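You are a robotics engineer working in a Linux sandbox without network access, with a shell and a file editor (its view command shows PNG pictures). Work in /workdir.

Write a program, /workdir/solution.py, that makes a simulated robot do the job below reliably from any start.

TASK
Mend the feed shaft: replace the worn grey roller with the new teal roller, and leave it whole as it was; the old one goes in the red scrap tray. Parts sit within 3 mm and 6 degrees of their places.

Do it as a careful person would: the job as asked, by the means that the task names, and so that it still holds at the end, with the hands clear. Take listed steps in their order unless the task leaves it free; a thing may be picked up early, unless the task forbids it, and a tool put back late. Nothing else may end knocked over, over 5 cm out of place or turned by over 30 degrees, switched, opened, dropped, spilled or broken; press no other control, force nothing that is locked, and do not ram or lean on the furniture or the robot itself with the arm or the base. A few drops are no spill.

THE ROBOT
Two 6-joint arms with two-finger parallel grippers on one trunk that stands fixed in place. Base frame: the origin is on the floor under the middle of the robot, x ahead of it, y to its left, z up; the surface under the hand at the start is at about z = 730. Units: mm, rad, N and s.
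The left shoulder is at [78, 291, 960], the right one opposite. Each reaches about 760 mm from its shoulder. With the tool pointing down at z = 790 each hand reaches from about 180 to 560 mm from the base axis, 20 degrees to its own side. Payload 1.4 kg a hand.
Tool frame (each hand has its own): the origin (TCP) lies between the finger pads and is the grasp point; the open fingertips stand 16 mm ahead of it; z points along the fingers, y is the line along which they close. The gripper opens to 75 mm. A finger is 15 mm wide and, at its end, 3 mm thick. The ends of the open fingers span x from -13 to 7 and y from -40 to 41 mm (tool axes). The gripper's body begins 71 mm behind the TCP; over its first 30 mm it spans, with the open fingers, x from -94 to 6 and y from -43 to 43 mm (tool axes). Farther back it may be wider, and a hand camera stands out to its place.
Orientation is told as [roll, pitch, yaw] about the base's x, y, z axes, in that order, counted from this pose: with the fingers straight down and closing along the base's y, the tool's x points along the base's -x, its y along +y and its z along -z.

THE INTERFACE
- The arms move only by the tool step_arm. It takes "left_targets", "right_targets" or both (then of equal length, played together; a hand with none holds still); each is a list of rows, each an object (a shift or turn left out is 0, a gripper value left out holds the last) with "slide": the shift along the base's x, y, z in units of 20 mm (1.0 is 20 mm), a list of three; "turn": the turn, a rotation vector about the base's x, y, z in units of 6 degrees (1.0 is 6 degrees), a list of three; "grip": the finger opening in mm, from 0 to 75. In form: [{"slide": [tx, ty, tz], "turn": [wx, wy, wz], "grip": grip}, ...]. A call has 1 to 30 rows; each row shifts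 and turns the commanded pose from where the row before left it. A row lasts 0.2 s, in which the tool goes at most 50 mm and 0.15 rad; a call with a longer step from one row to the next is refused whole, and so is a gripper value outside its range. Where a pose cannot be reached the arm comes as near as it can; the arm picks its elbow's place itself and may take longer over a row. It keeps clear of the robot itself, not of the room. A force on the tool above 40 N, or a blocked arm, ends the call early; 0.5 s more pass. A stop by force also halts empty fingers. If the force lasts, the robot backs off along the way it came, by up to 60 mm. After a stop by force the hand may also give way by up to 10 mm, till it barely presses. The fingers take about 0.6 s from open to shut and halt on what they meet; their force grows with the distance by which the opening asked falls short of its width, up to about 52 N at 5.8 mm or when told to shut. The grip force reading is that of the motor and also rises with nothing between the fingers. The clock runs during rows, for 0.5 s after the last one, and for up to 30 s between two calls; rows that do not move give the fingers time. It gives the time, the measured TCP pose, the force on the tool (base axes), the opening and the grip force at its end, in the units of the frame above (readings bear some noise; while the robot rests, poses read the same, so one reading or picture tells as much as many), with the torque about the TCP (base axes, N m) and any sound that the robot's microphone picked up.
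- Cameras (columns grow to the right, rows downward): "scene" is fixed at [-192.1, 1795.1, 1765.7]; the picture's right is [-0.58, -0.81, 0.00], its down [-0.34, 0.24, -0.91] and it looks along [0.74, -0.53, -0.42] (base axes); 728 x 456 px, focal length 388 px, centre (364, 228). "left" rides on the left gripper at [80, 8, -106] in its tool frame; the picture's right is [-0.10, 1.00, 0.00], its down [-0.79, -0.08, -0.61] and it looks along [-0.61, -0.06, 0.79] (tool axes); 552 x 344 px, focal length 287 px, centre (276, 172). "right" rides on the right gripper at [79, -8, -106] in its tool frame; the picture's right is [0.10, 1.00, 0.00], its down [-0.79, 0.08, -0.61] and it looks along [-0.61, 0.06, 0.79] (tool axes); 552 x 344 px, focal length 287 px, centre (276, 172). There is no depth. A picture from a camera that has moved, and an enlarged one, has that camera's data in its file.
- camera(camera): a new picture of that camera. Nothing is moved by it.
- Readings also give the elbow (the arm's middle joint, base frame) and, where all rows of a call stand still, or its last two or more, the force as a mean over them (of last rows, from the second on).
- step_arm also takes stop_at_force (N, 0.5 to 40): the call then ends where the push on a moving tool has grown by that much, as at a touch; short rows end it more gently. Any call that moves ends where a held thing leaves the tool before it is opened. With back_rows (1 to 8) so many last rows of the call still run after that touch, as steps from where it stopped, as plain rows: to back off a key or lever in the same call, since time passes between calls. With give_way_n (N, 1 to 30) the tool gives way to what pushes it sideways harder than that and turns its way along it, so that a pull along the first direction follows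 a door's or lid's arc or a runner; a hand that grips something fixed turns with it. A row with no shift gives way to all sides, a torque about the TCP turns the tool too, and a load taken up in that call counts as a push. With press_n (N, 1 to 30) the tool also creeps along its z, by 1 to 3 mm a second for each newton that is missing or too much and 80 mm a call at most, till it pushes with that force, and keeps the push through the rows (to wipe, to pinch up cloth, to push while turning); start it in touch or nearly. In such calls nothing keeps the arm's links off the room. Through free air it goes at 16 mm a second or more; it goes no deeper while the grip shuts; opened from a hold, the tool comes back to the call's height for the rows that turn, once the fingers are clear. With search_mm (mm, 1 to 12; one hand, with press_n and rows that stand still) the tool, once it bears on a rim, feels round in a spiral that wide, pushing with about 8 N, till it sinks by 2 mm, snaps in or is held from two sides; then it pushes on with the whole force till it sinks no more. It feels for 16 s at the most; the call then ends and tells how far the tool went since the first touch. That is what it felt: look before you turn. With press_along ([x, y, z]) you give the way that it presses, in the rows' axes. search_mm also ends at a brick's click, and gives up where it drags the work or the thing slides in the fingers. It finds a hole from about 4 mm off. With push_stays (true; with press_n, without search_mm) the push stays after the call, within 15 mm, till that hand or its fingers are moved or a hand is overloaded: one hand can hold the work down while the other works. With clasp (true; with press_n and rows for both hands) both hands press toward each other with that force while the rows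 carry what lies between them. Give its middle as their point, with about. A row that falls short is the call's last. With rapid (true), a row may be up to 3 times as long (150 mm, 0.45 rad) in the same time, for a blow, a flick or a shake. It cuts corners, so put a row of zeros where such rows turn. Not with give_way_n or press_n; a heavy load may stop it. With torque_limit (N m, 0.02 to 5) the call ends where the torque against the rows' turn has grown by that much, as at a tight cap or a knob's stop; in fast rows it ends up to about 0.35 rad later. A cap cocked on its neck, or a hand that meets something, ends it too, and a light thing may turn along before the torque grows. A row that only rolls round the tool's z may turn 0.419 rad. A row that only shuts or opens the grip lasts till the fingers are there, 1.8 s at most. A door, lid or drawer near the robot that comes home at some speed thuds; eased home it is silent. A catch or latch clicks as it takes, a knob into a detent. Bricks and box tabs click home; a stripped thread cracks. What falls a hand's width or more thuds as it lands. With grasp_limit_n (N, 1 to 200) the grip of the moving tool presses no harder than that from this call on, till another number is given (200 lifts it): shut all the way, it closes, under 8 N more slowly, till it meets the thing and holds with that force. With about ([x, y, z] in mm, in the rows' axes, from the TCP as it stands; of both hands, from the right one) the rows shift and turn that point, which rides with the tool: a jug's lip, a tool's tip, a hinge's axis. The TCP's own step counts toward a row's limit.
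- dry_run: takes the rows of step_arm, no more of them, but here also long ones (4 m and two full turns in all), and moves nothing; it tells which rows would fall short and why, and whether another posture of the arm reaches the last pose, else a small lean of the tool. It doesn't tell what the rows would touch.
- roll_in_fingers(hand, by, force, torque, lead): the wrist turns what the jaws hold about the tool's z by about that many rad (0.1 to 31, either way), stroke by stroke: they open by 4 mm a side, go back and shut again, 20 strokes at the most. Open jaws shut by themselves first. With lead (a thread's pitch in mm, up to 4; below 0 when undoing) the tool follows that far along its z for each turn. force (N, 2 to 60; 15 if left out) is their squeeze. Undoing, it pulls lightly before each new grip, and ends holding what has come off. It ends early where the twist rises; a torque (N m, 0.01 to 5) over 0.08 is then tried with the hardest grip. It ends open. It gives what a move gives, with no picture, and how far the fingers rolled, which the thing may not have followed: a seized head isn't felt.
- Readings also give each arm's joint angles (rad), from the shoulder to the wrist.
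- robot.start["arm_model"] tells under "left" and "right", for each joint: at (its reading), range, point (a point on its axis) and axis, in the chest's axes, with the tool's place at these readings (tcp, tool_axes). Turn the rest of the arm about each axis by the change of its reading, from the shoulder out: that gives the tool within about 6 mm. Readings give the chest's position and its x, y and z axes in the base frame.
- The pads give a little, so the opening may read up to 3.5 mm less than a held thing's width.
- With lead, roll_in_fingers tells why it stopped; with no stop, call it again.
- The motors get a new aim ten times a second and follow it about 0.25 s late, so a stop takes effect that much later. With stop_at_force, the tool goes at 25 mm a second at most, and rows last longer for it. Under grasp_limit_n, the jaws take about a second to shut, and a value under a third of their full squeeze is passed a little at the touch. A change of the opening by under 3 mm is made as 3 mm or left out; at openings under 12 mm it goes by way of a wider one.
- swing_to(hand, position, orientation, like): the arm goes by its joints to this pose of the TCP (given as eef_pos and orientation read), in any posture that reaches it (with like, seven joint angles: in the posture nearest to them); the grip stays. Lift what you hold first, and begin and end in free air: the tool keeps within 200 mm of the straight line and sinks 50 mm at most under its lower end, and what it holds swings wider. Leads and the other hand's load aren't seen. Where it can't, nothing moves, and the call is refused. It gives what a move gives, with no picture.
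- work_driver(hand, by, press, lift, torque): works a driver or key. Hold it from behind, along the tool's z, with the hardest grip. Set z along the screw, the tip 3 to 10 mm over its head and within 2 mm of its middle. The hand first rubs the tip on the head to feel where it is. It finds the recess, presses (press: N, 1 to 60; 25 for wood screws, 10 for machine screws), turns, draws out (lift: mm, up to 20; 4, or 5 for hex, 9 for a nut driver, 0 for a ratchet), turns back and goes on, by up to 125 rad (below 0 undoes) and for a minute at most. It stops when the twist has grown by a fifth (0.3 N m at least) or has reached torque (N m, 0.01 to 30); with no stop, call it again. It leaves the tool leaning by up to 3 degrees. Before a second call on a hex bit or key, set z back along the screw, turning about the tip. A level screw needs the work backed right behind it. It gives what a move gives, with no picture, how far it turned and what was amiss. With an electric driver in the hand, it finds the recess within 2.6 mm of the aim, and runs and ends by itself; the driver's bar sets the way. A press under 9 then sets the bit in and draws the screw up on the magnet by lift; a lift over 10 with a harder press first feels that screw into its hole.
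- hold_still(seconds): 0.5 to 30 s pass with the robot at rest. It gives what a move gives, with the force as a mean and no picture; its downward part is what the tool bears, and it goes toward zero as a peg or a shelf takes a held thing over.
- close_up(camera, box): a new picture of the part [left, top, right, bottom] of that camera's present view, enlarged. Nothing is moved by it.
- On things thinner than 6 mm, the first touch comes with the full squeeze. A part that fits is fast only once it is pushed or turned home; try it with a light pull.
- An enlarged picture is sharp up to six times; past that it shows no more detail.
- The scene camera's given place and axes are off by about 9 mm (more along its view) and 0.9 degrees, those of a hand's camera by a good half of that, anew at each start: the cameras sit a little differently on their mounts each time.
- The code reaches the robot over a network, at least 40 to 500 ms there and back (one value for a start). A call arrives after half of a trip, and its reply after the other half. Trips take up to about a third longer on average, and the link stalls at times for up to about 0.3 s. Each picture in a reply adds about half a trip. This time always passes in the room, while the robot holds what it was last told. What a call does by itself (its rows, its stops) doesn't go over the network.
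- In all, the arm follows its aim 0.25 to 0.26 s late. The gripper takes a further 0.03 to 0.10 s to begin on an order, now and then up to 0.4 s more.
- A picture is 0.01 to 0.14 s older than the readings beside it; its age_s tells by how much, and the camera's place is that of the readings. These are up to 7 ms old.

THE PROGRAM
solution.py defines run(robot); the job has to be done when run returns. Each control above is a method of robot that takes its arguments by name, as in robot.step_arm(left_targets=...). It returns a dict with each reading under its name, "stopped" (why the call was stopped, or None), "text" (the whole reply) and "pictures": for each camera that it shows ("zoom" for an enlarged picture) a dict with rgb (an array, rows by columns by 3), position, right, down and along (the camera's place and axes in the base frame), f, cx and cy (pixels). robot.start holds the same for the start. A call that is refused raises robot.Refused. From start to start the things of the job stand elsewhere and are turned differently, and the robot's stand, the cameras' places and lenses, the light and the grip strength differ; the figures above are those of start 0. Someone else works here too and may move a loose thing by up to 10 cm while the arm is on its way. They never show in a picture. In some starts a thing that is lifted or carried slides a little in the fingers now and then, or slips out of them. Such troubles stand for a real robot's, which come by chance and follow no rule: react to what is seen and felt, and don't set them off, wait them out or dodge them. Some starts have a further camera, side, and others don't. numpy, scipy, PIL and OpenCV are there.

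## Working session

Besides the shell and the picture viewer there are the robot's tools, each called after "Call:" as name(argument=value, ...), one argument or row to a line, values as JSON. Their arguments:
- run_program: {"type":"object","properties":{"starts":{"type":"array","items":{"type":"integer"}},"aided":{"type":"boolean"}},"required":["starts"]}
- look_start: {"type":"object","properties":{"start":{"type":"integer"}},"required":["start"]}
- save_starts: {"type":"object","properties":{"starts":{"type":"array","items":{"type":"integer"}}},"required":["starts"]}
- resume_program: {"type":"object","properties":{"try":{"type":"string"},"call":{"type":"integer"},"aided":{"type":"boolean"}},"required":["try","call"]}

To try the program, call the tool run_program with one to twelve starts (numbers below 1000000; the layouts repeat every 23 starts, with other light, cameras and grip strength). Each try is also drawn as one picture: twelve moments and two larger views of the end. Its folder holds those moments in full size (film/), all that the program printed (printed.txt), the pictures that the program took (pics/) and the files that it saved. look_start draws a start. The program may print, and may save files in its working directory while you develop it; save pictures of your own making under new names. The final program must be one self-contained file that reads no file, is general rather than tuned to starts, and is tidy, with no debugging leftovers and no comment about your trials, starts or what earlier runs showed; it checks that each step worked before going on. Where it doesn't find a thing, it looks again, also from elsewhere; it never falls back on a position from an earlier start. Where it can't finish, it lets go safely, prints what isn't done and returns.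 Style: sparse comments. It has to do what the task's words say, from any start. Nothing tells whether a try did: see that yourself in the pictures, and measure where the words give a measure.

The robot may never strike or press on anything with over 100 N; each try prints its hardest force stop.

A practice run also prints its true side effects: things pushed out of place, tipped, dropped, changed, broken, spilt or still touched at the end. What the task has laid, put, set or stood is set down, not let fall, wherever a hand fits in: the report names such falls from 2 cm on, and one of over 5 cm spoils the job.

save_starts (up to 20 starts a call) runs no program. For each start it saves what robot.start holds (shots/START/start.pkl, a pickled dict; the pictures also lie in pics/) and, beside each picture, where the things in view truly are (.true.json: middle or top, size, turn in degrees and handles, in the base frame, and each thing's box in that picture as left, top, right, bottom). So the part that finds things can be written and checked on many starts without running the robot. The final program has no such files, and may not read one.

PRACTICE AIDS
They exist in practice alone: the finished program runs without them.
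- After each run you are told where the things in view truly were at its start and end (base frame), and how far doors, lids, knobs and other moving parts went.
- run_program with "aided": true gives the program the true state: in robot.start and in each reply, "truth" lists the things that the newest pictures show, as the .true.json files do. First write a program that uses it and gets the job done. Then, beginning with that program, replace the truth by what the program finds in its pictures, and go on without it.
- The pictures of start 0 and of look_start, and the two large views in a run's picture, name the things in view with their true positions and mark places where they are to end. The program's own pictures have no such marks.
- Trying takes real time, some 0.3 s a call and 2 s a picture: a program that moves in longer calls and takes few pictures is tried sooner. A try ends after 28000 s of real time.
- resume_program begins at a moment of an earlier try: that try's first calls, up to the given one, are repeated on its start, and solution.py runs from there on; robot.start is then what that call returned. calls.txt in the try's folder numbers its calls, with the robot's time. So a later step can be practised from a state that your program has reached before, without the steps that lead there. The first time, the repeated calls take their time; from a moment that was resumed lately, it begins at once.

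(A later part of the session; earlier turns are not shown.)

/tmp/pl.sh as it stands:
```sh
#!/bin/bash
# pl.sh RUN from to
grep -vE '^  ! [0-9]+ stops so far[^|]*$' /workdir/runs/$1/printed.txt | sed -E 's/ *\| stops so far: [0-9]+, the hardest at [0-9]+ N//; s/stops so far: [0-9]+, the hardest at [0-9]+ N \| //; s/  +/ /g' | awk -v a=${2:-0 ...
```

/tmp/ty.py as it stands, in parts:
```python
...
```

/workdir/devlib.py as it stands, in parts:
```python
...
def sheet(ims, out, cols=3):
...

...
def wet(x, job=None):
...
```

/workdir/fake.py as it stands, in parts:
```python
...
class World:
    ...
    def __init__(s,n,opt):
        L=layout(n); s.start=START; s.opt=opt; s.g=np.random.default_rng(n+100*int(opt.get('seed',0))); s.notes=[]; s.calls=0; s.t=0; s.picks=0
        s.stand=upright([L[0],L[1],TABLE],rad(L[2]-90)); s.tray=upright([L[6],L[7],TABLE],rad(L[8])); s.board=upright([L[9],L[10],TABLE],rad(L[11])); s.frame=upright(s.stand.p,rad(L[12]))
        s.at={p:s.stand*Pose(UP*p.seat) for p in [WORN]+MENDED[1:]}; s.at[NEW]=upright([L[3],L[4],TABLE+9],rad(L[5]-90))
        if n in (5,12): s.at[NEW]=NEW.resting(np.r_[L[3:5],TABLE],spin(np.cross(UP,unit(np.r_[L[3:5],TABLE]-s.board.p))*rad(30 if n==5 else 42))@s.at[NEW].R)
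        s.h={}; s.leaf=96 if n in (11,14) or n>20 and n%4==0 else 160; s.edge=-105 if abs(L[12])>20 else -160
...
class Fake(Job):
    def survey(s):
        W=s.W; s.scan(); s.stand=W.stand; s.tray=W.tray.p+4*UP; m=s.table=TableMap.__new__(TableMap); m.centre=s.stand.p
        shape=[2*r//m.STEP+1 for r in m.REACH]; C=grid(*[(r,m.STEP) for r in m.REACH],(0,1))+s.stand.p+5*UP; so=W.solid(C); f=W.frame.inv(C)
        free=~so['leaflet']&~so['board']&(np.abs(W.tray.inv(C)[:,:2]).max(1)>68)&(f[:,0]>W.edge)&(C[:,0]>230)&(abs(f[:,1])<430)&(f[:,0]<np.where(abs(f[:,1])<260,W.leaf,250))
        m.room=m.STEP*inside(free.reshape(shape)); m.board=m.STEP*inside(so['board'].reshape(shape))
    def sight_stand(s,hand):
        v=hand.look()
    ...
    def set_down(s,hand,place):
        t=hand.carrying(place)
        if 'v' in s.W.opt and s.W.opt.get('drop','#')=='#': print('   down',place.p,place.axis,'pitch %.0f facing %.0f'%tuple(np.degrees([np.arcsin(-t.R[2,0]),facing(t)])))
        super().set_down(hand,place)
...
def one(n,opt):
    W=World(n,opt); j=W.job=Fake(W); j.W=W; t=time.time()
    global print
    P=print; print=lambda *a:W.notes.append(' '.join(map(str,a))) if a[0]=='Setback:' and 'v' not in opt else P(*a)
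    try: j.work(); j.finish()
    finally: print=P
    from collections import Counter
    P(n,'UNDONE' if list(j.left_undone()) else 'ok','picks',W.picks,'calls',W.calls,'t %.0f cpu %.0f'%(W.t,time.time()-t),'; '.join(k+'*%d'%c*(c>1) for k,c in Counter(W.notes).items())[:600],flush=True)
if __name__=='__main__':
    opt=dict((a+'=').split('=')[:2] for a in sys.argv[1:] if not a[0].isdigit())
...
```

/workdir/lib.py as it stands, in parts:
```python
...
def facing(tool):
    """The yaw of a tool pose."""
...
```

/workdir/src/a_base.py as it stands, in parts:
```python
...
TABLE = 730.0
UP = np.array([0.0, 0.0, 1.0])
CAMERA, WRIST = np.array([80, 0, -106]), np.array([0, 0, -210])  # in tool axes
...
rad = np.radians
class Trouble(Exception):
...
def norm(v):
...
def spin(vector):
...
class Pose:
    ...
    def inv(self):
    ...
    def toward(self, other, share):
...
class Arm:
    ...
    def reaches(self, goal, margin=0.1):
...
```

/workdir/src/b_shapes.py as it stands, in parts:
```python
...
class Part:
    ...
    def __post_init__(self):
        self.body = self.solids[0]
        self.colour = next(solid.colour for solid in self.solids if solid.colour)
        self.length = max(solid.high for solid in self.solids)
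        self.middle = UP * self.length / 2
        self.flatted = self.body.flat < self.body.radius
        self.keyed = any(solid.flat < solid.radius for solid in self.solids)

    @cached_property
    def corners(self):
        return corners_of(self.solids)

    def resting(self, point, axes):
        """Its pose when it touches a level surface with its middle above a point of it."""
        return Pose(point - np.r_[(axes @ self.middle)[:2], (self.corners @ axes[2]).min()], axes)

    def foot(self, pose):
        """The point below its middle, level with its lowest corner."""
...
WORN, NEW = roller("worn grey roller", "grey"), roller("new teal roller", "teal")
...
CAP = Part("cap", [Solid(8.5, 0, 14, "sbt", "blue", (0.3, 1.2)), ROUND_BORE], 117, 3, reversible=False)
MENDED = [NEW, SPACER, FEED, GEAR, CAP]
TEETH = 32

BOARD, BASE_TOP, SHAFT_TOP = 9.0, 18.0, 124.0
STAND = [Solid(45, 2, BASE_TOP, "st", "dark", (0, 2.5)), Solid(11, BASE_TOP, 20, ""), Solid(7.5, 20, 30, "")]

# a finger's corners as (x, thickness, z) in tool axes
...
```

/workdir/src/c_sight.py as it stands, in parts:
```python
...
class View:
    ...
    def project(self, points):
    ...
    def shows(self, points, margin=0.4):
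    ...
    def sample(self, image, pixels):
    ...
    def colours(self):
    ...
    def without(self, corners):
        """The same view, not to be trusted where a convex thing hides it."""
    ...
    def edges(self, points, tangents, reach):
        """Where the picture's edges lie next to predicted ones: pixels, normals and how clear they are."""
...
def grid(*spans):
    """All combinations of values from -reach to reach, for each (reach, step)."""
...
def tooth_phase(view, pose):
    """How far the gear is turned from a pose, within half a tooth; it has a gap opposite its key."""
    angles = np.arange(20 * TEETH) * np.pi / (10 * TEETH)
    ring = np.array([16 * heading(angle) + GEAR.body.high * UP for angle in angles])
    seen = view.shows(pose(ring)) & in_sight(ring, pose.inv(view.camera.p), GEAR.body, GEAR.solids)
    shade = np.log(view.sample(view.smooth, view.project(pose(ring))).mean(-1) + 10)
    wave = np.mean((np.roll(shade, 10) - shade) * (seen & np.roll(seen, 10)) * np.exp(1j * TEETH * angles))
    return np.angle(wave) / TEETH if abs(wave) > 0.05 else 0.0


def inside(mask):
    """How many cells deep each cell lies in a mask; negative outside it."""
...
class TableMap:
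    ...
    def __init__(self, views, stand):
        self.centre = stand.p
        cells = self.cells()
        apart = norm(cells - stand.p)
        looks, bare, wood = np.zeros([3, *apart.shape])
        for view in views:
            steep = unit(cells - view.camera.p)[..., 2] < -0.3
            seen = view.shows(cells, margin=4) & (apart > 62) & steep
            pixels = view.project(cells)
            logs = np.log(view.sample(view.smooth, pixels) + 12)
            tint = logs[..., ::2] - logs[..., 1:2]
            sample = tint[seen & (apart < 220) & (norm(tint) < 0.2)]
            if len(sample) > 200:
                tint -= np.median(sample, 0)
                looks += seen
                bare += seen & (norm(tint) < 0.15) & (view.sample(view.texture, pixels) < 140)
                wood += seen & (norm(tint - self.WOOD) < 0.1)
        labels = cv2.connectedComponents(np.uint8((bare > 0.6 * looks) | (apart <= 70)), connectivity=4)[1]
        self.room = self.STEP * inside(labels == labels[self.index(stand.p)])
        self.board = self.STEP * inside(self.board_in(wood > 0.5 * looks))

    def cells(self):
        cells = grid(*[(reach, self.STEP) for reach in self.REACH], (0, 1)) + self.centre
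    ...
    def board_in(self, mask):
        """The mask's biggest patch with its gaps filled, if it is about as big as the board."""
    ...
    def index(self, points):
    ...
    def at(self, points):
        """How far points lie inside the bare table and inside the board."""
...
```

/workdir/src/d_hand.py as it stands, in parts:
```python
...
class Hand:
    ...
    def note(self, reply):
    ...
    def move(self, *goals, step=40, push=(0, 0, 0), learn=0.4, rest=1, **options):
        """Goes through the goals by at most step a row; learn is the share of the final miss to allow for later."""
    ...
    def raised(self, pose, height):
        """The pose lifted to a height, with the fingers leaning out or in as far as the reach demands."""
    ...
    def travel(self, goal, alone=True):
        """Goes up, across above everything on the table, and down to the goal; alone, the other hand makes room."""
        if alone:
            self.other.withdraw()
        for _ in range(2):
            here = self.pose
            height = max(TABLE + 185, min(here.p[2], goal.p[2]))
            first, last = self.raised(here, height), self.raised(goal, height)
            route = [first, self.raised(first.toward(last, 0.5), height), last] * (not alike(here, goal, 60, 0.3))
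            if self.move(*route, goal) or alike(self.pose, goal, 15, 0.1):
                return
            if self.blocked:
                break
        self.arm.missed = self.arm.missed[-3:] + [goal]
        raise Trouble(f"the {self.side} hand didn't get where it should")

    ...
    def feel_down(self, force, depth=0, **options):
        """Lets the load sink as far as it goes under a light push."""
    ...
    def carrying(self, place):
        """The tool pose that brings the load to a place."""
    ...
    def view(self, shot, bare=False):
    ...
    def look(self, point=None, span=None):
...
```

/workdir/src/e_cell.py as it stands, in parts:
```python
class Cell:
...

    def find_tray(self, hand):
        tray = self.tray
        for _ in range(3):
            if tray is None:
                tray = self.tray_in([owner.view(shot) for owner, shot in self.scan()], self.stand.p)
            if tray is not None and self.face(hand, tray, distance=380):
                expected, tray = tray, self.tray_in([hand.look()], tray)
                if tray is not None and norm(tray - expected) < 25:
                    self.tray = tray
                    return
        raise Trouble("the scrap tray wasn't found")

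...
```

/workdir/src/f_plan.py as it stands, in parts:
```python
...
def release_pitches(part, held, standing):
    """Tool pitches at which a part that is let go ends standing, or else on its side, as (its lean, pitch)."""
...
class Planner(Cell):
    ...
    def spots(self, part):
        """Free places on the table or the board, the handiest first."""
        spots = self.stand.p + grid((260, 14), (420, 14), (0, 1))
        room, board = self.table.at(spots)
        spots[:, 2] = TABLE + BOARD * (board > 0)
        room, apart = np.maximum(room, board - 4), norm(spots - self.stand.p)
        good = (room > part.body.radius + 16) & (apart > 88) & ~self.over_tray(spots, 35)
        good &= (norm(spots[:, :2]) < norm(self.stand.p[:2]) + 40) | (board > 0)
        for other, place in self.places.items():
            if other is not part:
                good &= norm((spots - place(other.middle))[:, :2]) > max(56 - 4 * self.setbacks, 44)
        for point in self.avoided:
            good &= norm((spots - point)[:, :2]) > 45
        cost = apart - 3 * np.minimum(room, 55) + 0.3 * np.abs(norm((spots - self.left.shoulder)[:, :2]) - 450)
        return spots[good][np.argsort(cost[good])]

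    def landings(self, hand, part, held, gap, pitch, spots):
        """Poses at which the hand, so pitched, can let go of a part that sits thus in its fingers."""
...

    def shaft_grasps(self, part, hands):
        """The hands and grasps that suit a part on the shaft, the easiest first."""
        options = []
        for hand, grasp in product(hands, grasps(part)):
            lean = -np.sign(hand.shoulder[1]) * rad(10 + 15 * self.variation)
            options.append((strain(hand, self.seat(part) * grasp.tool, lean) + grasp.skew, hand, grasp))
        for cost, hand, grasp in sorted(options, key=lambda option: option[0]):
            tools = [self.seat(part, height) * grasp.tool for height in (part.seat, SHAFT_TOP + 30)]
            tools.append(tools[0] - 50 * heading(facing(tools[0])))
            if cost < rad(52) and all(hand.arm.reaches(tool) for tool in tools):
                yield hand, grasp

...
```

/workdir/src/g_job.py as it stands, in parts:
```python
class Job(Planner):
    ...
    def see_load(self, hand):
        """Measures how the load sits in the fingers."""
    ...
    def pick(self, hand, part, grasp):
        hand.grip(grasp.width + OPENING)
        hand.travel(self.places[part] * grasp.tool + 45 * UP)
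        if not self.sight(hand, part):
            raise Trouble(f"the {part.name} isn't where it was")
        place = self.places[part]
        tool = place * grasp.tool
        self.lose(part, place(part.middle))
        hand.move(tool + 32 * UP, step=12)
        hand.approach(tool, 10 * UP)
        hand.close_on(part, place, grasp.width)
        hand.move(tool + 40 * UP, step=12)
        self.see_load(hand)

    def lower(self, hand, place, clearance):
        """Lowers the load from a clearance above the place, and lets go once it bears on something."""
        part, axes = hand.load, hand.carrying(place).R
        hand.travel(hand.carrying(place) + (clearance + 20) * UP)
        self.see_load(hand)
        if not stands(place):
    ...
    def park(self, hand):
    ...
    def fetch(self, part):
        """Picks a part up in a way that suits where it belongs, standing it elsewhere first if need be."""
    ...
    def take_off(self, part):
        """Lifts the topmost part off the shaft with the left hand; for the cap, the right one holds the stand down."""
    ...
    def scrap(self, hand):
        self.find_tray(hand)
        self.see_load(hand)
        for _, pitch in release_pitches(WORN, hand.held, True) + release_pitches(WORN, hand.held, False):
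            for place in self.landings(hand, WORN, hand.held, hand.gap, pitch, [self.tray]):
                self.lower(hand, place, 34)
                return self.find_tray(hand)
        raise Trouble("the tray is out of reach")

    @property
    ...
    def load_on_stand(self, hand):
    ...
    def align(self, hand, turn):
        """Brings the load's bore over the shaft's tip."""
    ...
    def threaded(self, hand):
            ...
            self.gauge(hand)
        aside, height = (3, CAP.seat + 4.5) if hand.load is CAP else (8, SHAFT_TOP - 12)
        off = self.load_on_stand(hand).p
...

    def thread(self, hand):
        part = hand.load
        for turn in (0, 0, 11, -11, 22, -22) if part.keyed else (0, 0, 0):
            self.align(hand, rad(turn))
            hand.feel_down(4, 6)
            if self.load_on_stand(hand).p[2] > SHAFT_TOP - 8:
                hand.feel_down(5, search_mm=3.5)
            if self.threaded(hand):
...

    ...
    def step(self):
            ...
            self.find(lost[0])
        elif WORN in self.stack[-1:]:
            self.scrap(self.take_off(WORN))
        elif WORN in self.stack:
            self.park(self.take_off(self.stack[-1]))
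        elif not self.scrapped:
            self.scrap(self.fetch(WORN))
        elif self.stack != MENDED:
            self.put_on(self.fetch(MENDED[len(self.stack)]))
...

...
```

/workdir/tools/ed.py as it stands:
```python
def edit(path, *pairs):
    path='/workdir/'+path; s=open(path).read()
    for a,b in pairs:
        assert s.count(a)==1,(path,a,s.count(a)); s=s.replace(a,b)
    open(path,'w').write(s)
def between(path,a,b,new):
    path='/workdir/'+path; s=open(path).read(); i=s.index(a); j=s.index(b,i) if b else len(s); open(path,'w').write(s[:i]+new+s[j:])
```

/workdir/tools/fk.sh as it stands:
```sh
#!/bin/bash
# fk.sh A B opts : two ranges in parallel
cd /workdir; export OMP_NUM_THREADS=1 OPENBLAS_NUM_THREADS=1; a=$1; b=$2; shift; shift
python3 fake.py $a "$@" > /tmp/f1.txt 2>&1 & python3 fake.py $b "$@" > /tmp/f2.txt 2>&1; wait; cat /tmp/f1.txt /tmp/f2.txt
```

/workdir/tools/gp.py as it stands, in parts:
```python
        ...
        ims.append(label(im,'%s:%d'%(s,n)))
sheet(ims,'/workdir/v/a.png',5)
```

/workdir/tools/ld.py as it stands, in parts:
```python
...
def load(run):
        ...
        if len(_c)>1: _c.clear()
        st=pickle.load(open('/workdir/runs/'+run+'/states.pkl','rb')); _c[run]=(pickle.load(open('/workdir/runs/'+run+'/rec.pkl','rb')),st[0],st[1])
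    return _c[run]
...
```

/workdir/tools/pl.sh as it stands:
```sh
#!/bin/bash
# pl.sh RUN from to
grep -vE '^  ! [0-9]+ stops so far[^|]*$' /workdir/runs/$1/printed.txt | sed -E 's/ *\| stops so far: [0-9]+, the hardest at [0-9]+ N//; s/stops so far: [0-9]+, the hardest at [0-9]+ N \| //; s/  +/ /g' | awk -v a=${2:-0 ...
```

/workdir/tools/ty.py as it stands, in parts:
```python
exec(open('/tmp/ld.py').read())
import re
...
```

```bash
cd /workdir; python3 /tmp/ty.py 043_start30 043_start26 043_start24 043_start25 043_start23 043_start33 043_start35 043_start36; /tmp/pl.sh 043_start30 170 262 | grep -v "see_load\|watch"
```

```text
start30 yaw -178.5 44lw 3(0.82,-40) 51lw 3(0.81,-40) 80lw 3(0.79,-47) 98lw 3(0.68,-42) 114lw 2(0.77,-41) 134lw 0(0.81,-24) 213ln 14(0.64,-7) 229rn 1(0.76,35) 243ln 0(0.64,-41) 259rn 3(0.71,35) 277ln 6(0.67,-42) 295rn 8(0.67,30) 309ln 7(0.70,-45) 327rn 9(0.78,35) 351ln 7(0.83,-39) 357ln 7(0.78,-56)
start26 yaw 124.0 44lw 1(0.71,-3) 51lw 1(0.69,-3) 77lw 1(0.79,12) 94lw 2(0.72,-4) 112lw 3(0.75,-4) 132lw 2(0.85,-3) 208ln -1(0.70,-24) 222rn 2(0.84,77) 236ln 5(0.79,-3) 252rn 8(0.78,78) 266ln 15(0.57,-3) 280rn 9(0.70,92) 304ln 7(0.66,11) 326ln 7(0.74,-7) 365rn 9(0.82,67) 391ln 6(0.66,-13) 397ln 6(0.71,-7)
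start24 yaw -173.4 44lw 3(0.80,-50) 53lw 3(0.78,-50) 79lw 4(0.80,-48) 98lw 3(0.80,-55) 116lw 3(0.83,-54) 136lw 2(0.79,-25) 193ln 10(0.20,-61) 251ln 2(0.69,-95) 267rn 4(0.71,17) 295ln 3(0.84,-64) 311rn 5(0.76,18) 325ln 3(0.77,-62) 339rn 5(0.80,32) 363ln 3(0.81,-49) 377rn 3(0.69,17) 407ln 5(0.71,-63) 411ln 5(0.80,-47) 427ln 5(0.73,-60)
start25 yaw -139.8 38lw 2(0.75,-90) 45lw 2(0.72,-90) 73lw 3(0.84,-111) 91lw 3(0.79,-103) 111lw 2(0.69,-102) 129lw 2(0.88,-93) 201rn 2(0.72,17) 215rn 0(0.81,-13) 239ln -1(0.75,-92) 255rn -0(0.76,-13) 273ln 1(0.77,-92) 291rn -0(0.74,-29) 315ln -1(0.72,-107) 331rn -0(0.72,-13) 356ln 0(0.76,-91) 362ln -1(0.80,-110)
start23 yaw 141.2 42lw 0(0.78,10) 51lw 1(0.75,10) 81lw 0(0.77,12) 99lw 1(0.69,-4) 111lw 1(0.72,-3) 127lw 2(0.62,-2) 146lw 2(0.79,-2) 191ln 15(0.62,-4) 205rn -0(0.79,77) 243ln 1(0.58,-1) 257rn 1(0.77,76) 281ln 1(0.56,-2) 295rn 1(0.75,71) 319ln -0(0.65,-17) 333rn 1(0.71,77) 362ln 1(0.62,1) 368ln -1(0.76,-3)
start33 yaw 135.9 44lw -0(0.77,8) 53lw 0(0.76,8) 77lw -0(0.78,13) 93lw -1(0.68,7) 113lw -0(0.70,8) 133lw 0(0.75,9) 200ln -23(0.61,-2) 218rn -2(0.77,86) 232ln -13(0.59,7) 246rn 0(0.73,86) 260ln -0(0.61,9) 274rn -2(0.78,91) 298ln -0(0.68,14) 314rn 0(0.72,86) 336ln 0(0.64,7) 342ln -0(0.76,-6)
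start35 yaw 145.2 62lw 0(0.76,-22) 69lw 3(0.79,-22) 98lw -0(0.84,-19) 116lw -1(0.76,-23) 135lw 2(0.76,-23) 153lw 2(0.87,-14) 228rn 2(0.77,96) 242rn 3(0.80,57) 266ln 0(0.72,-23) 282rn 4(0.76,57) 296ln 4(0.65,-19) 312rn 5(0.79,62) 326ln 3(0.69,-18) 342rn 6(0.66,56) 365ln 2(0.72,-24) 371ln 2(0.70,-34)
start36 yaw -103.2 42lw 2(0.86,-117) 51lw 3(0.84,-117) 77lw -0(0.86,-136) 93lw -3(0.76,-121) 109lw -3(0.69,-122) 127lw -1(0.86,-92) 194ln -2(0.77,-95) 210rn -2(0.82,-44) 224ln -2(0.67,-120) 237ln -2(0.86,-129) 290rn -0(0.85,-54) 304ln -1(0.77,-129) 320rn -0(0.83,-59) 334ln -1(0.74,-134) 350rn -0(0.80,-54) 372ln -1(0.75,-132) 378ln -1(0.78,-128)
 ! 171 stopped in row 10 []
[171] touch_down 0.2 q [] F [2. 2. 1.] gap 34.8
[174] sight True <[326.9 18.8 729.9] tilt [ 0. -0.] yaw 108> q [0.62] F [ 1. 1. -3.] gap 54.9
[174] pick L teal G(yaw -191 pitch 36)
[178] sight True <[326.4 16.2 730.3] tilt [ 0.1 -0.1] yaw 114> q [0.54] F [0. 0. 2.] gap 54.9
[182] close_on q [] F [-1. 1. 3.] gap 34.8
[184] put_on L
[188] sight_stand q [0.95] F [1. 0. 1.] gap 75.0
[193] gauge <[ 4.5 -2.8 130. ] tilt [-0.3 -0.1] yaw -0> q [0.92 0.96 0.88] F [ 2. -0. 1.] gap 34.8
[197] gauge <[ 0.4 0. 127.8] tilt [-0.2 -0.2] yaw -0> q [0.96 0.94 0.9 ] F [0. 0. 2.] gap 34.8
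[198] feel_down <[ 0.8 0.5 114. ] tilt [-0.1 -0.1] yaw -0> q [] F [-0. 1. 1.] gap 34.8
[198] threaded False q [] F [-0. 1. 1.] gap 34.8
[203] gauge <[ 3.3 -2.9 127.4] tilt [-0.3 0.3] yaw 0> q [0.94 0.94 0.85] F [ 3. -1. -1.] gap 34.8
[207] gauge <[ 1. -0.3 130.5] tilt [-0. 0.1] yaw 0> q [0.96 0.95 0.93] F [-1. 0. 1.] gap 34.8
[208] feel_down <[ 0.1 0.1 116.1] tilt [ 0.1 -0. ] yaw 0> q [] F [ 0. -0. 1.] gap 34.8
[209] feel_down <[-0.4 0.8 36.7] tilt [ 0.1 -0.2] yaw 0> q [] F [-2. -1. 1.] gap 34.8
[209] threaded True q [] F [-2. -1. 1.] gap 34.8
[210] feel_down <[-0.6 0.7 28.9] tilt [ 0.1 -0.1] yaw 0> q [] F [-4. 1. 12.] gap 34.8
[213] sight_stand q [0.65] F [ 3. -2. -1.] gap 54.6
[213] seated True q [0.52]
[213] pick L spacer G(yaw -220 pitch 30)
[217] sight True <[395.2 33.8 731. ] tilt [-0. 0.] yaw -179> q [0.91] F [-0. -0. 2.] gap 34.8
[223] close_on q [] F [-2. 1. 3.] gap 14.1
[225] put_on L
[229] sight_stand q [0.87] F [-0. 1. 2.] gap 75.0
[234] gauge <[ -0.5 -0.1 131.9] tilt [-0.4 -0. ] yaw 0> q [0.92 0.86 0.84] F [-1. 0. 1.] gap 14.1
[238] gauge <[ 1. 0.2 127.7] tilt [-0. -0.1] yaw -0> q [0.91 0.86 0.84] F [ 1. -1. 2.] gap 14.1
[239] feel_down <[ -0. -0.1 119.9] tilt [0.2 0.1] yaw 0> q [] F [-0. 0. 2.] gap 14.1
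 ! 240 the left tool went since the first touch: [0.0, 0.0, -0.1] 
[240] feel_down <[-0.1 0.1 59.8] tilt [ 1.4 -0.4] yaw -1> q [] F [-6. 3. 5.] gap 14.1
[240] threaded True q [] F [-6. 3. 5.] gap 14.1
[243] sight_stand q [0.68] F [ 4. -2. -2.] gap 33.9
[243] seated True q [0.9]
[243] pick L feed G(yaw -220 pitch 30)
[247] sight True <[521.7 149.7 729.6] tilt [ 0. -0.1] yaw -148> q [0.94] F [ 0. -1. 2.] gap 44.1
[253] close_on q [] F [-2. 1. 2.] gap 23.1
[255] put_on L
[259] sight_stand q [0.83] F [-0. -0. 2.] gap 75.0
```

View /workdir/runs/043_start29/film.png

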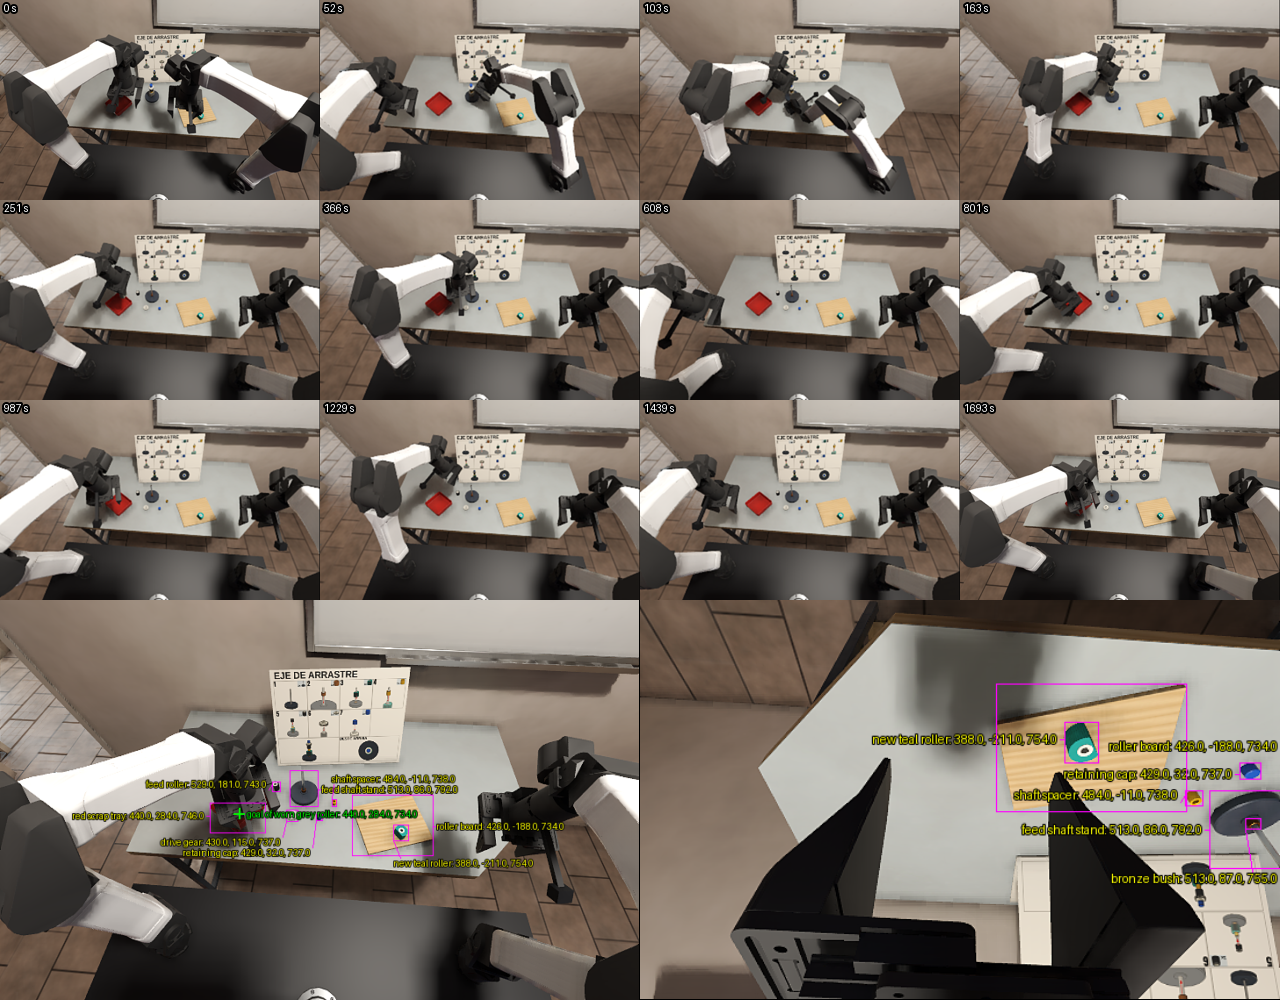

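```bash
cd /workdir; cat > /tmp/maps.py <<'EOF'
exec(open('/tmp/ld.py').read())
import glob
ims=[]
for run in sorted(glob.glob('/workdir/runs/043*')+glob.glob('/workdir/runs/042*'),key=lambda r:int(r.split('start')[1])%23):
    st=pickle.load(open(run+'/states.pkl','rb'))[0]
    ns=[n for n in sorted(st) if st[n][0].get('table')]
    S=[wet({k:v for k,v in st[n][0].items() if k in('places','stand','tray','table')}) for n in (ns[0],max(ns,key=lambda n:len(st[n][0]['places'])))]
    m=S[0]['table']; im=np.zeros(m.room.shape+(3,),'u1'); im[m.room>0]=(110,110,110); im[m.board>0]=(40,90,140)
    px=lambda p:tuple(int(x) for x in m.index(np.array(p))[::-1])
    cv2.circle(im,px(m.centre),11,(255,255,255),1)
    if S[0]['tray'] is not None: cv2.circle(im,px(S[0]['tray']),15,(0,0,255),1)
    for p,pl in S[1]['places'].items(): cv2.circle(im,px(pl.p),3,(0,255,255) if p not in(NEW,WORN) else (255,255,0),-1)
    im=im[::-1,::-1][35:160,20:-20].copy(); cv2.putText(im,run.split('start')[1],(2,12),0,.45,(0,255,0)); ims.append(im)
sheet(ims,'/workdir/v/a.png',5)
EOF
python3 /tmp/maps.py
```

```text
(no output)
```

View /workdir/v/a.png

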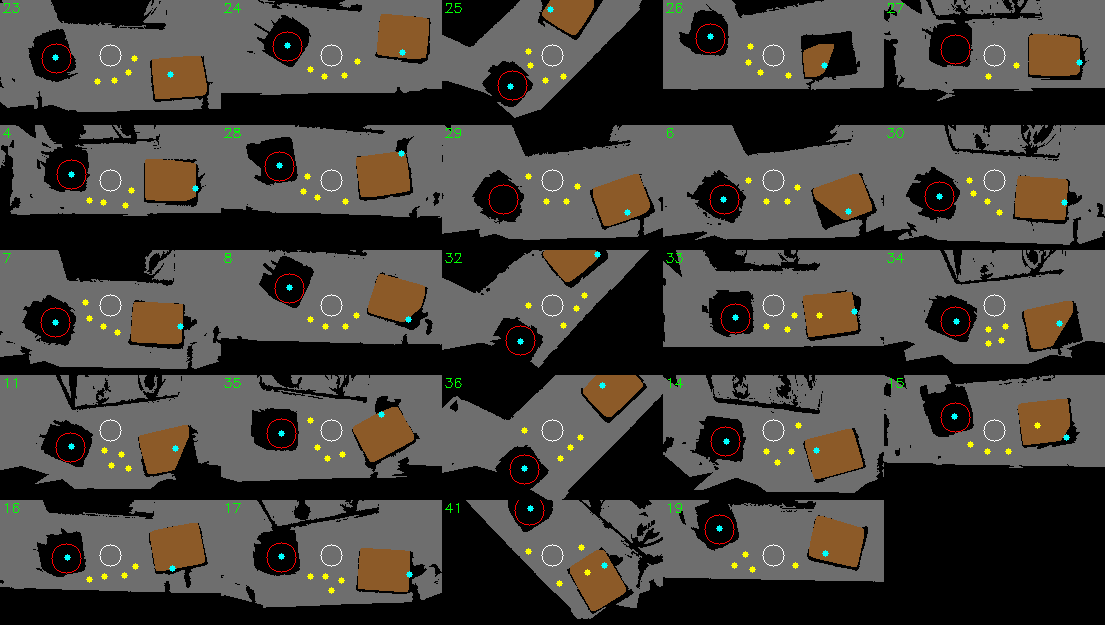

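```bash
cd /workdir; ls -la runs/041_start2/rec.pkl runs/041_start9/rec.pkl runs/030_start0/rec.pkl; python3 - <<'EOF'
import pickle,numpy as np
for r,n in (('041_start2',120),('041_start9',138),('030_start0',162)):
    try: L=pickle.load(open('runs/%s/rec.pkl'%r,'rb'))
    except Exception as e: print(r,e); continue
    for k in (n-1,n):
        x=L[k][2]; print(r,k,L[k][0],len(L[k][1].get('left_targets') or L[k][1].get('right_targets') or []),x.get('left_eef_pos'),x.get('right_eef_pos'),x.get('stopped'))
EOF
grep -h "inspect True" runs/041_start9/printed.txt | head -3; grep -h -A8 TEST runs/043_start2[346]/printed.txt | grep "TEST\|inspect" | cut -c1-140;  grep -h "inspect True" runs/043_start2[346]/printed.txt | cut -c1-120; /tmp/pl.sh 043_start34 140 400 | grep -v "see_load\|watch\|gauge\|sight_stand" | head -70
```

```text
-rw-r--r-- 1 agent agent 11182388 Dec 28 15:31 runs/030_start0/rec.pkl
-rw-r--r-- 1 agent agent 36099927 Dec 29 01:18 runs/041_start2/rec.pkl
041_start2 119 step_arm 4 [417.1, -55.6, 910.7] [269.7, -344.9, 960.3] None
041_start2 120 step_arm 10 [445.4, 97.8, 787.1] [269.7, -344.9, 960.3] stopped in row 10 (left hand): the held thing left the tool; the commanded pose is now the measured one
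041_start9 [Errno 2] No such file or directory: 'runs/041_start9/rec.pkl'
030_start0 161 close_up 0 None None None
030_start0 162 step_arm 13 [268.7, 339.8, 960.8] [431.6, -121.0, 918.9] stopped in row 4 (right hand): the held thing left the tool; the commanded pose is now the measured one
[41]    inspect True <[ 644.7 -113.   738.8] tilt [-0.2  0.3] yaw 68> q [0.31 0.24 0.28]
[107]    inspect True <[596.4  11.2 740.5] tilt [-0. -0.] yaw 171> q [0.39 0.45 0.28]
[171]    inspect True <[319.6  70.3 735.1] tilt [0. 0.] yaw -2> q [0.37 0.38 0.33]
[88] TEST DROP [407.1 140.  913.9] tilt [ 25.4 -11.9] z-0.87 yaw -25
[108]    inspect True <[392.3 161.5 733.2] tilt [ 0. -0.] yaw 139> q [0.41 0.36 0.73]
[182] TEST DROP [483.5 -37.5 912.1] tilt [ 21.7 -25.2] z-0.81 yaw -48
[198]    inspect True <[482.7 -48.9 730.9] tilt [ 0.  -0.2] yaw -139> q [0.23 0.21 0.19]
[315] TEST DROP [405.3 -42.9 916.6] tilt [ 19.8 -21.1] z-0.86 yaw -46
[331]    inspect True <[406.9 -52.1 733.2] tilt [ 0. -0.] yaw -1> q [0.45 0.37 0.4 ]
[38]    inspect True <[ 419.4 -131.2  735.8] tilt [-0.   0.1] yaw 161> q [0.21 0.32 0.26]
[108]    inspect True <[392.3 161.5 733.2] tilt [ 0. -0.] yaw 139> q [0.41 0.36 0.73]
[40]    inspect True <[ 483.2 -261.2  738. ] tilt [0. 0.] yaw -92> q [0.29 0.26 0.25]
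[198]    inspect True <[482.7 -48.9 730.9] tilt [ 0.  -0.2] yaw -139> q [0.23 0.21 0.19]
[40]    inspect True <[ 421.9 -292.   741.5] tilt [ 0.1 -0.1] yaw -116> q [0.24 0.39 0.28]
[331]    inspect True <[406.9 -52.1 733.2] tilt [ 0. -0.] yaw -1> q [0.45 0.37 0.4 ]
 ! 142 stopped in row 22 []
[142] touch_down -2.3 q [] F [-1. -1. 0.] gap 34.8
[146] find_tray [393.87 148.15 734. ] q [] F [-0. -0. -1.] gap 54.8
[146] pick R teal G(yaw -200 pitch 36)
[150] sight False None q [0.15] F [-1. 1. 1.] gap 55.8
Setback: the new teal roller isn't where it was
[150] recover
[160] seated False q [0.15]
[160] find_stand <[459.1 -4.5 731.5] tilt [0.2 0.1] yaw 170> [393.87 148.15 734. ] 0 q [1. 0.97 0.15]
[160] find teal
[165] inspect False [ 384.71 -266.37 749. ] q [0.12 0.24 0.17]
[183] inspect True <[ 331.7 -232.6 741.8] tilt [0.1 0.1] yaw -104> q [0.26 0.3 0.27]
[183] pick R teal G(yaw -200 pitch 10)
[186] sight True <[ 333.6 -230.2 737.4] tilt [ 0.2 -0. ] yaw -105> q [0.83] F [-0. 1. 2.] gap 55.8
[192] close_on q [] F [ 0. -0. 1.] gap 34.8
[194] set_down R <[ 473.1 -116.5 730. ] tilt [ 0. -0.1] yaw -136>
 ! 198 stopped in row 4 ( []
 ! 199 stopped in row 8 ( []
[199] touch_down -1.5 q [] F [-5. -2. 0.] gap 34.8
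[202] sight True <[ 474.1 -117.5 729.2] tilt [-0.1 -0.1] yaw -136> q [0.8] F [ 1. 0. -2.] gap 54.8
[202] pick R teal G(yaw -158 pitch 36)
[205] sight True <[ 472.5 -116.3 727.9] tilt [-0. -0.] yaw -136> q [0.55] F [ 0. -1. 2.] gap 54.8
[211] close_on q [] F [-2. -1. 3.] gap 34.8
[213] put_on R
[227] feel_down <[ 0.3 -0.2 115. ] tilt [ 0. -0.1] yaw -0> q [] F [-2. -1. 1.] gap 34.8
[227] threaded False q [] F [-2. -1. 1.] gap 34.8
[237] feel_down <[ -1.1 0.2 120.8] tilt [0.4 0.1] yaw 0> q [] F [-1. 1. 10.] gap 34.8
 ! 238 the right tool went since the first touch: [-0.7, -0.4, -85.2] 
[238] feel_down <[ 0.4 -0.5 37.1] tilt [ 0.7 -0.1] yaw 0> q [] F [0. 1. 1.] gap 34.8
[238] threaded True q [] F [0. 1. 1.] gap 34.8
[239] feel_down <[-0.1 -0.1 28.4] tilt [ 1. -0.1] yaw 0> q [] F [-6. -4. 10.] gap 34.8
[242] seated True q [0.77]
[242] pick L spacer G(yaw -230 pitch 30)
[246] sight True <[305.1 21.5 730.6] tilt [0. 0.] yaw 161> q [0.83] F [0. 1. 2.] gap 34.8
[252] close_on q [] F [0. 0. 1.] gap 13.5
[254] put_on L
[268] feel_down <[ -0. -0.5 117.2] tilt [-0.1 -0.3] yaw 0> q [] F [-2. 1. 1.] gap 13.4
 ! 269 the left tool went since the first touch: [0.1, 0.3, 0.0] 
[269] feel_down <[-0.6 -1.6 60. ] tilt [-0.4 -1.5] yaw -1> q [] F [-6. 1. 4.] gap 13.4
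[269] threaded True q [] F [-6. 1. 4.] gap 13.4
[272] seated True q [0.79]
[272] pick L feed G(yaw -230 pitch 30)
[276] sight True <[318.2 -32. 731.3] tilt [0. 0.] yaw 168> q [0.85] F [-2. 2. 0.] gap 44.4
[280] close_on q [] F [-0. 0. 5.] gap 22.2
[282] put_on L
[296] feel_down <[ 0.8 -0.6 115.8] tilt [ 0.2 -0.2] yaw -0> q [] F [-1. 1. 1.] gap 22.2
[296] threaded False q [] F [-1. 1. 1.] gap 22.2
[306] feel_down <[ -0.1 -0.7 115.9] tilt [ 0.3 -0. ] yaw 0> q [] F [ 1. -2. 1.] gap 22.1
[306] threaded False q [] F [ 1. -2. 1.] gap 22.1
[316] feel_down <[ -0.8 -1. 115.9] tilt [0. 0.1] yaw -0> q [] F [-1. -0. 1.] gap 22.1
[316] threaded False q [] F [-1. -0. 1.] gap 22.1
Setback: the feed roller doesn't go onto the shaft
[316] recover
[316] threaded False q [] F [-1. -0. 1.] gap 22.1
[325] find_stand <[458.6 -5.4 731. ] tilt [0.3 0.2] yaw 170> [393.87 148.15 734. ] 2 q [0.93 0.98]
[325] set_down L <[332.6 -75.4 730. ] tilt [0. 0.] yaw 176>
 ! 329 stopped in row 7 ( []
[329] touch_down 2.5 q [] F [-0. 1. 1.] gap 22.1
[332] sight True <[332. -76.4 733. ] tilt [0. 0.] yaw 176> q [0.84] F [ 0. -1. -2.] gap 42.1
[332] pick L feed G(yaw -200 pitch 30)
[335] sight True <[333. -74.4 732.2] tilt [ 0. -0.] yaw 166> q [0.87] F [0. 0. 1.] gap 45.1
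[339] close_on q [] F [ 0. -0. 1.] gap 23.0
[341] put_on L
[355] feel_down <[ 0.1 -0.4 114. ] tilt [-0.1 -0.2] yaw 0> q [] F [ 0. -0. 1.] gap 22.9
[355] threaded False q [] F [ 0. -0. 1.] gap 22.9
[365] feel_down <[ -0. 0.2 115.2] tilt [0. 0.3] yaw -0> q [] F [ 2. -1. 0.] gap 22.9
[365] threaded False q [] F [ 2. -1. 0.] gap 22.9
[375] feel_down <[ -0.3 -0.1 121.7] tilt [0.2 0.1] yaw 0> q [] F [-1. 0. 11.] gap 22.9
 ! 376 the left tool went since the first touch: [0.4, 0.5, -46.1] | stopped in row 3 (left hand): it sank and bears again, or is held from two sides 
[376] feel_down <[-0.6 -0.1 77.2] tilt [ 0. -0.3] yaw 0> q [] F [-0. -0. 2.] gap 22.9ls: cannot access 'runs/041_start9/rec.pkl': No such file or directory
```

```bash
cd /workdir; python3 - <<'EOF'
exec(open('/tmp/ed.py').read())
edit('src/g_job.py',
('''        for turn in (0, 0, 11, -11, 22, -22) if part.keyed else (0, 0, 0):
            self.align(hand, rad(turn))
            hand.feel_down(4, 6)
            if self.load_on_stand(hand).p[2] > SHAFT_TOP - 8:
''','''        for turn in (0, 0, 0) + (11, -11, 22, -22) * part.keyed:
            self.align(hand, rad(turn))
            hand.feel_down(4, 6 if part is CAP else 20)
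            if self.load_on_stand(hand).p[2] > THREADED:
'''),
("else (8, SHAFT_TOP - 12)","else (8, THREADED)"),
('''        self.find_tray(hand)
        self.see_load(hand)
        for _, pitch in release_pitches(WORN, hand.held, True) + release_pitches(WORN, hand.held, False):
            for place in self.landings(hand, WORN, hand.held, hand.gap, pitch, [self.tray]):
                self.lower(hand, place, 34)
                return self.find_tray(hand)
        raise Trouble("the tray is out of reach")
''','''        self.see_load(hand)
        hand.travel(hand.carrying(self.landing_in_tray(hand)) + 54 * UP)
        if not self.tray_shows(hand.look().without((hand.pose * hand.held)(WORN.corners))):
            self.find_tray(hand)
        self.lower(hand, self.landing_in_tray(hand), 34)
        self.find_tray(hand)
'''),
('''        elif WORN in self.stack[-1:]:
            self.scrap(self.take_off(WORN))
        elif WORN in self.stack:
            self.park(self.take_off(self.stack[-1]))
        elif not self.scrapped:
            self.scrap(self.fetch(WORN))
''','''        elif WORN in self.stack[:-1]:
            self.park(self.take_off(self.stack[-1]))
        elif not self.scrapped:
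            self.find_tray(self.left)
            self.scrap(self.take_off(WORN) if WORN in self.stack else self.fetch(WORN))
'''))
edit('src/b_shapes.py',("BOARD, BASE_TOP, SHAFT_TOP = 9.0, 18.0, 124.0\n","BOARD, BASE_TOP, SHAFT_TOP = 9.0, 18.0, 124.0\nTHREADED = SHAFT_TOP - 12\n"),
("TEETH = 32\n","TEETH, FIRST_GAP = 32, rad(-1.5)  # the gear's teeth, and where a gap lies from its key\n"))
edit('src/c_sight.py',("within half a tooth; it has a gap opposite its key.","within half a tooth."),
("np.exp(1j * TEETH * angles))","np.exp(1j * TEETH * (angles - FIRST_GAP)))"))
between('src/c_sight.py','    @cached_property\n    def foreign',None,'''    def sort_out(self):
        """Tells the open floor on the robot's side from other things that are neither table nor board."""
        cells = self.cells()
        beyond = np.max([self.at(cells * share) for share in np.linspace(0.4, 0.97, 20)], (0, 1)) > 8
        neither = (self.room < 4) & (self.board < -24)
        return neither & beyond, self.STEP * inside(~neither | beyond)
''')
edit('src/c_sight.py',("        self.board = self.STEP * inside(self.board_in(wood > 0.5 * looks))\n","        self.board = self.STEP * inside(self.board_in(wood > 0.5 * looks))\n        self.foreign, self.inland = self.sort_out()\n"),
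('''"""Tells the open floor on the robot's side from other things that are neither table nor board."""''','''"""Which cells hold something other than table or board, and how far each is from the table's near edge."""'''))
edit('src/e_cell.py',('''    def find_tray(self, hand):
''','''    def tray_shows(self, view):
        """Whether a view from above has red where the tray should be, and none round it."""
        points = grid((150, 5), (150, 5), (0, 1)) + self.tray
        points = points[view.shows(points, margin=4)]
        red, apart = view.sample(view.colours["red"], view.project(points[None]))[0], norm(points - self.tray)
        return red[apart < 50].sum() > max(0.85 * (apart < 50).sum(), 40) and red[apart > 110].sum() < 25

    def find_tray(self, hand):
'''))
edit('src/f_plan.py',('''        cost = apart - 3 * np.minimum(room, 55) + 0.3 * np.abs(norm((spots - self.left.shoulder)[:, :2]) - 450)
''','''        cost = apart - 3 * np.minimum(room, 50) - np.minimum(self.table.inland[self.table.index(spots)], 125)
        cost += 0.3 * np.abs(norm((spots - self.left.shoulder)[:, :2]) - 450)
'''),
('''    def shaft_grasps(self''','''    def landing_in_tray(self, hand):
        for _, pitch in release_pitches(WORN, hand.held, True) + release_pitches(WORN, hand.held, False):
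            for place in self.landings(hand, WORN, hand.held, hand.gap, pitch, [self.tray]):
                return place
        raise Trouble("the tray is out of reach")

    def shaft_grasps(self'''))
edit('src/d_hand.py',("if self.move(*route, goal) or alike","if self.move(*route, goal, step=22 if self.load else 40) or alike"))
s=open('/workdir/fake.py').read()
s=s.replace("m.board=m.STEP*inside(so['board'].reshape(shape))\n","m.board=m.STEP*inside(so['board'].reshape(shape)); m.foreign,m.inland=m.sort_out()\n    def tray_shows(s,view):\n        P=grid((50,5),(50,5),(0,1)); P=P[norm(P)<50]+s.tray; n=view.shows(P,margin=4).sum()\n        if n<60: s.W.note('tray floor',n)\n        return True\n")
s=s.replace("        t=hand.carrying(place)\n","        t=hand.carrying(place); s.W.edges.append(int(s.W.frame.inv(place.p)[0]-s.W.edge))\n").replace("s.notes=[];","s.notes=[]; s.edges=[];").replace("'picks',W.picks,","'picks',W.picks,W.edges[:7],")
open('/workdir/fake.py','w').write(s)
EOF
./build.sh devlib.py exp.py; /tmp/fk.sh 0-9 10-19 | cut -c1-200; python3 /tmp/tk5.py
```

```text
0 ok picks 10 [160, 132, 104, 188] calls 203 t 415 cpu 6 
1 ok picks 11 [104, 118, 76, 62, 188] calls 216 t 438 cpu 7 
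2 ok picks 11 [192, 91, 160, 33, 162] calls 216 t 442 cpu 7 HIT leaflet right @pick<pick
3 ok picks 11 [118, 188, 132, 76, 90] calls 216 t 441 cpu 7 
4 ok picks 11 [118, 230, 174, 76, 160] calls 217 t 446 cpu 7 
5 ok picks 11 [90, 118, 76, 174, 159] calls 216 t 435 cpu 6 
6 ok picks 10 [160, 118, 90, 76] calls 204 t 412 cpu 6 
7 ok picks 11 [160, 90, 62, 118, 62] calls 218 t 448 cpu 7 
8 ok picks 11 [104, 118, 76, 62, 48] calls 218 t 443 cpu 7 
9 ok picks 11 [184, 55, 65, 144, 95] calls 216 t 437 cpu 6 
10 ok picks 11 [118, 76, 62, 132, 76] calls 217 t 445 cpu 7 
11 ok picks 11 [80, 69, 158, 83, 89] calls 216 t 441 cpu 7 
12 ok picks 11 [118, 76, 76, 202, 129] calls 218 t 440 cpu 6 
13 ok picks 11 [183, 182, 64, 37, 79] calls 226 t 462 cpu 8 short left miss 0 [ 165.  217. 1143.] @take_off; short left miss 0 [ 167.  214. 1141.] @take_off; Setback: the left hand didn't get where it
14 ok picks 10 [125, 184, 73, 64] calls 203 t 416 cpu 6 
15 ok picks 11 [90, 104, 76, 160, 216] calls 217 t 447 cpu 7 
16 ok picks 11 [132, 76, 76, 90, 48] calls 218 t 443 cpu 7 
17 ok picks 11 [117, 67, 65, 89, 52] calls 217 t 438 cpu 7 
18 ok picks 10 [198, 141, 52, 47] calls 204 t 416 cpu 6 
19 ok picks 10 [160, 118, 90, 76] calls 203 t 413 cpu 5 
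4:[1 1 1] 4:[2 2 2] 6:[3 3 3] 6:[2 2 1] 7:[2 2 1] 7:[1 1 0] 8:[-1 -1 -1] 8:[-2 -2 -2] 11:[2 1 2] 11:[5 5 5] 14:[3 4 3] 14:[1 1 0] 15:[3 4 4] 15:[2 2 1] 16:[ 0 -1 -1] 16:[0 0 0] 17:[4 3 4] 17:[4 0 0] 19:[5 2 1] 19:[-2 -2 -2] 32:[3 4 2] 32:[2 2 2] 41:[1 2 3] 41:[4 3 2]
```

```bash
cd /workdir; cat > /tmp/f13.py <<'EOF'
import sys; sys.argv=['x']
exec(open('/workdir/fake.py').read().replace("if __name__=='__main__':","if 0:"))
_t=Hand.travel
def d(h,p): return '%s yaw %.0f pitch %.0f cam %s ok%d'%(p.p.round(),np.degrees(facing(p)),np.degrees(np.arcsin(-(spin(-UP*facing(p))@p.R)[0,2]*-1)),p(CAMERA).round(),h.arm.reaches(p,.06))
def travel(h,goal,alone=True):
    here=h.pose
    try: _t(h,goal,alone)
    except Trouble:
        height = max(TABLE + 185, min(here.p[2], goal.p[2])); first, last = h.raised(here, height), h.raised(goal, height)
        for p in (here,first,h.raised(first.toward(last,.5),height),last,goal,h.pose): print(d(h,p))
        raise
Hand.travel=travel
one(13,{})
EOF
python3 /tmp/f13.py
```

```text
[180. 226. 956.] yaw -32 pitch 15 cam [  90.  281. 1037.] ok1
[180. 226. 956.] yaw -32 pitch 15 cam [  90.  281. 1037.] ok1
[282. 147. 935.] yaw -22 pitch 25 cam [172. 189. 997.] ok1
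[384.  67. 915.] yaw -12 pitch 36 cam [260.  93. 954.] ok1
[384.  67. 787.] yaw -12 pitch 36 cam [260.  93. 826.] ok0
[205. 206. 951.] yaw -29 pitch 18 cam [ 110.  259. 1028.] ok1
13 ok picks 11 [183, 182, 64, 37, 79] calls 226 t 462 cpu 7 short left miss 0 [ 165.  217. 1143.] @take_off; short left miss 0 [ 167.  214. 1141.] @take_off; Setback: the left hand didn't get where it should
```

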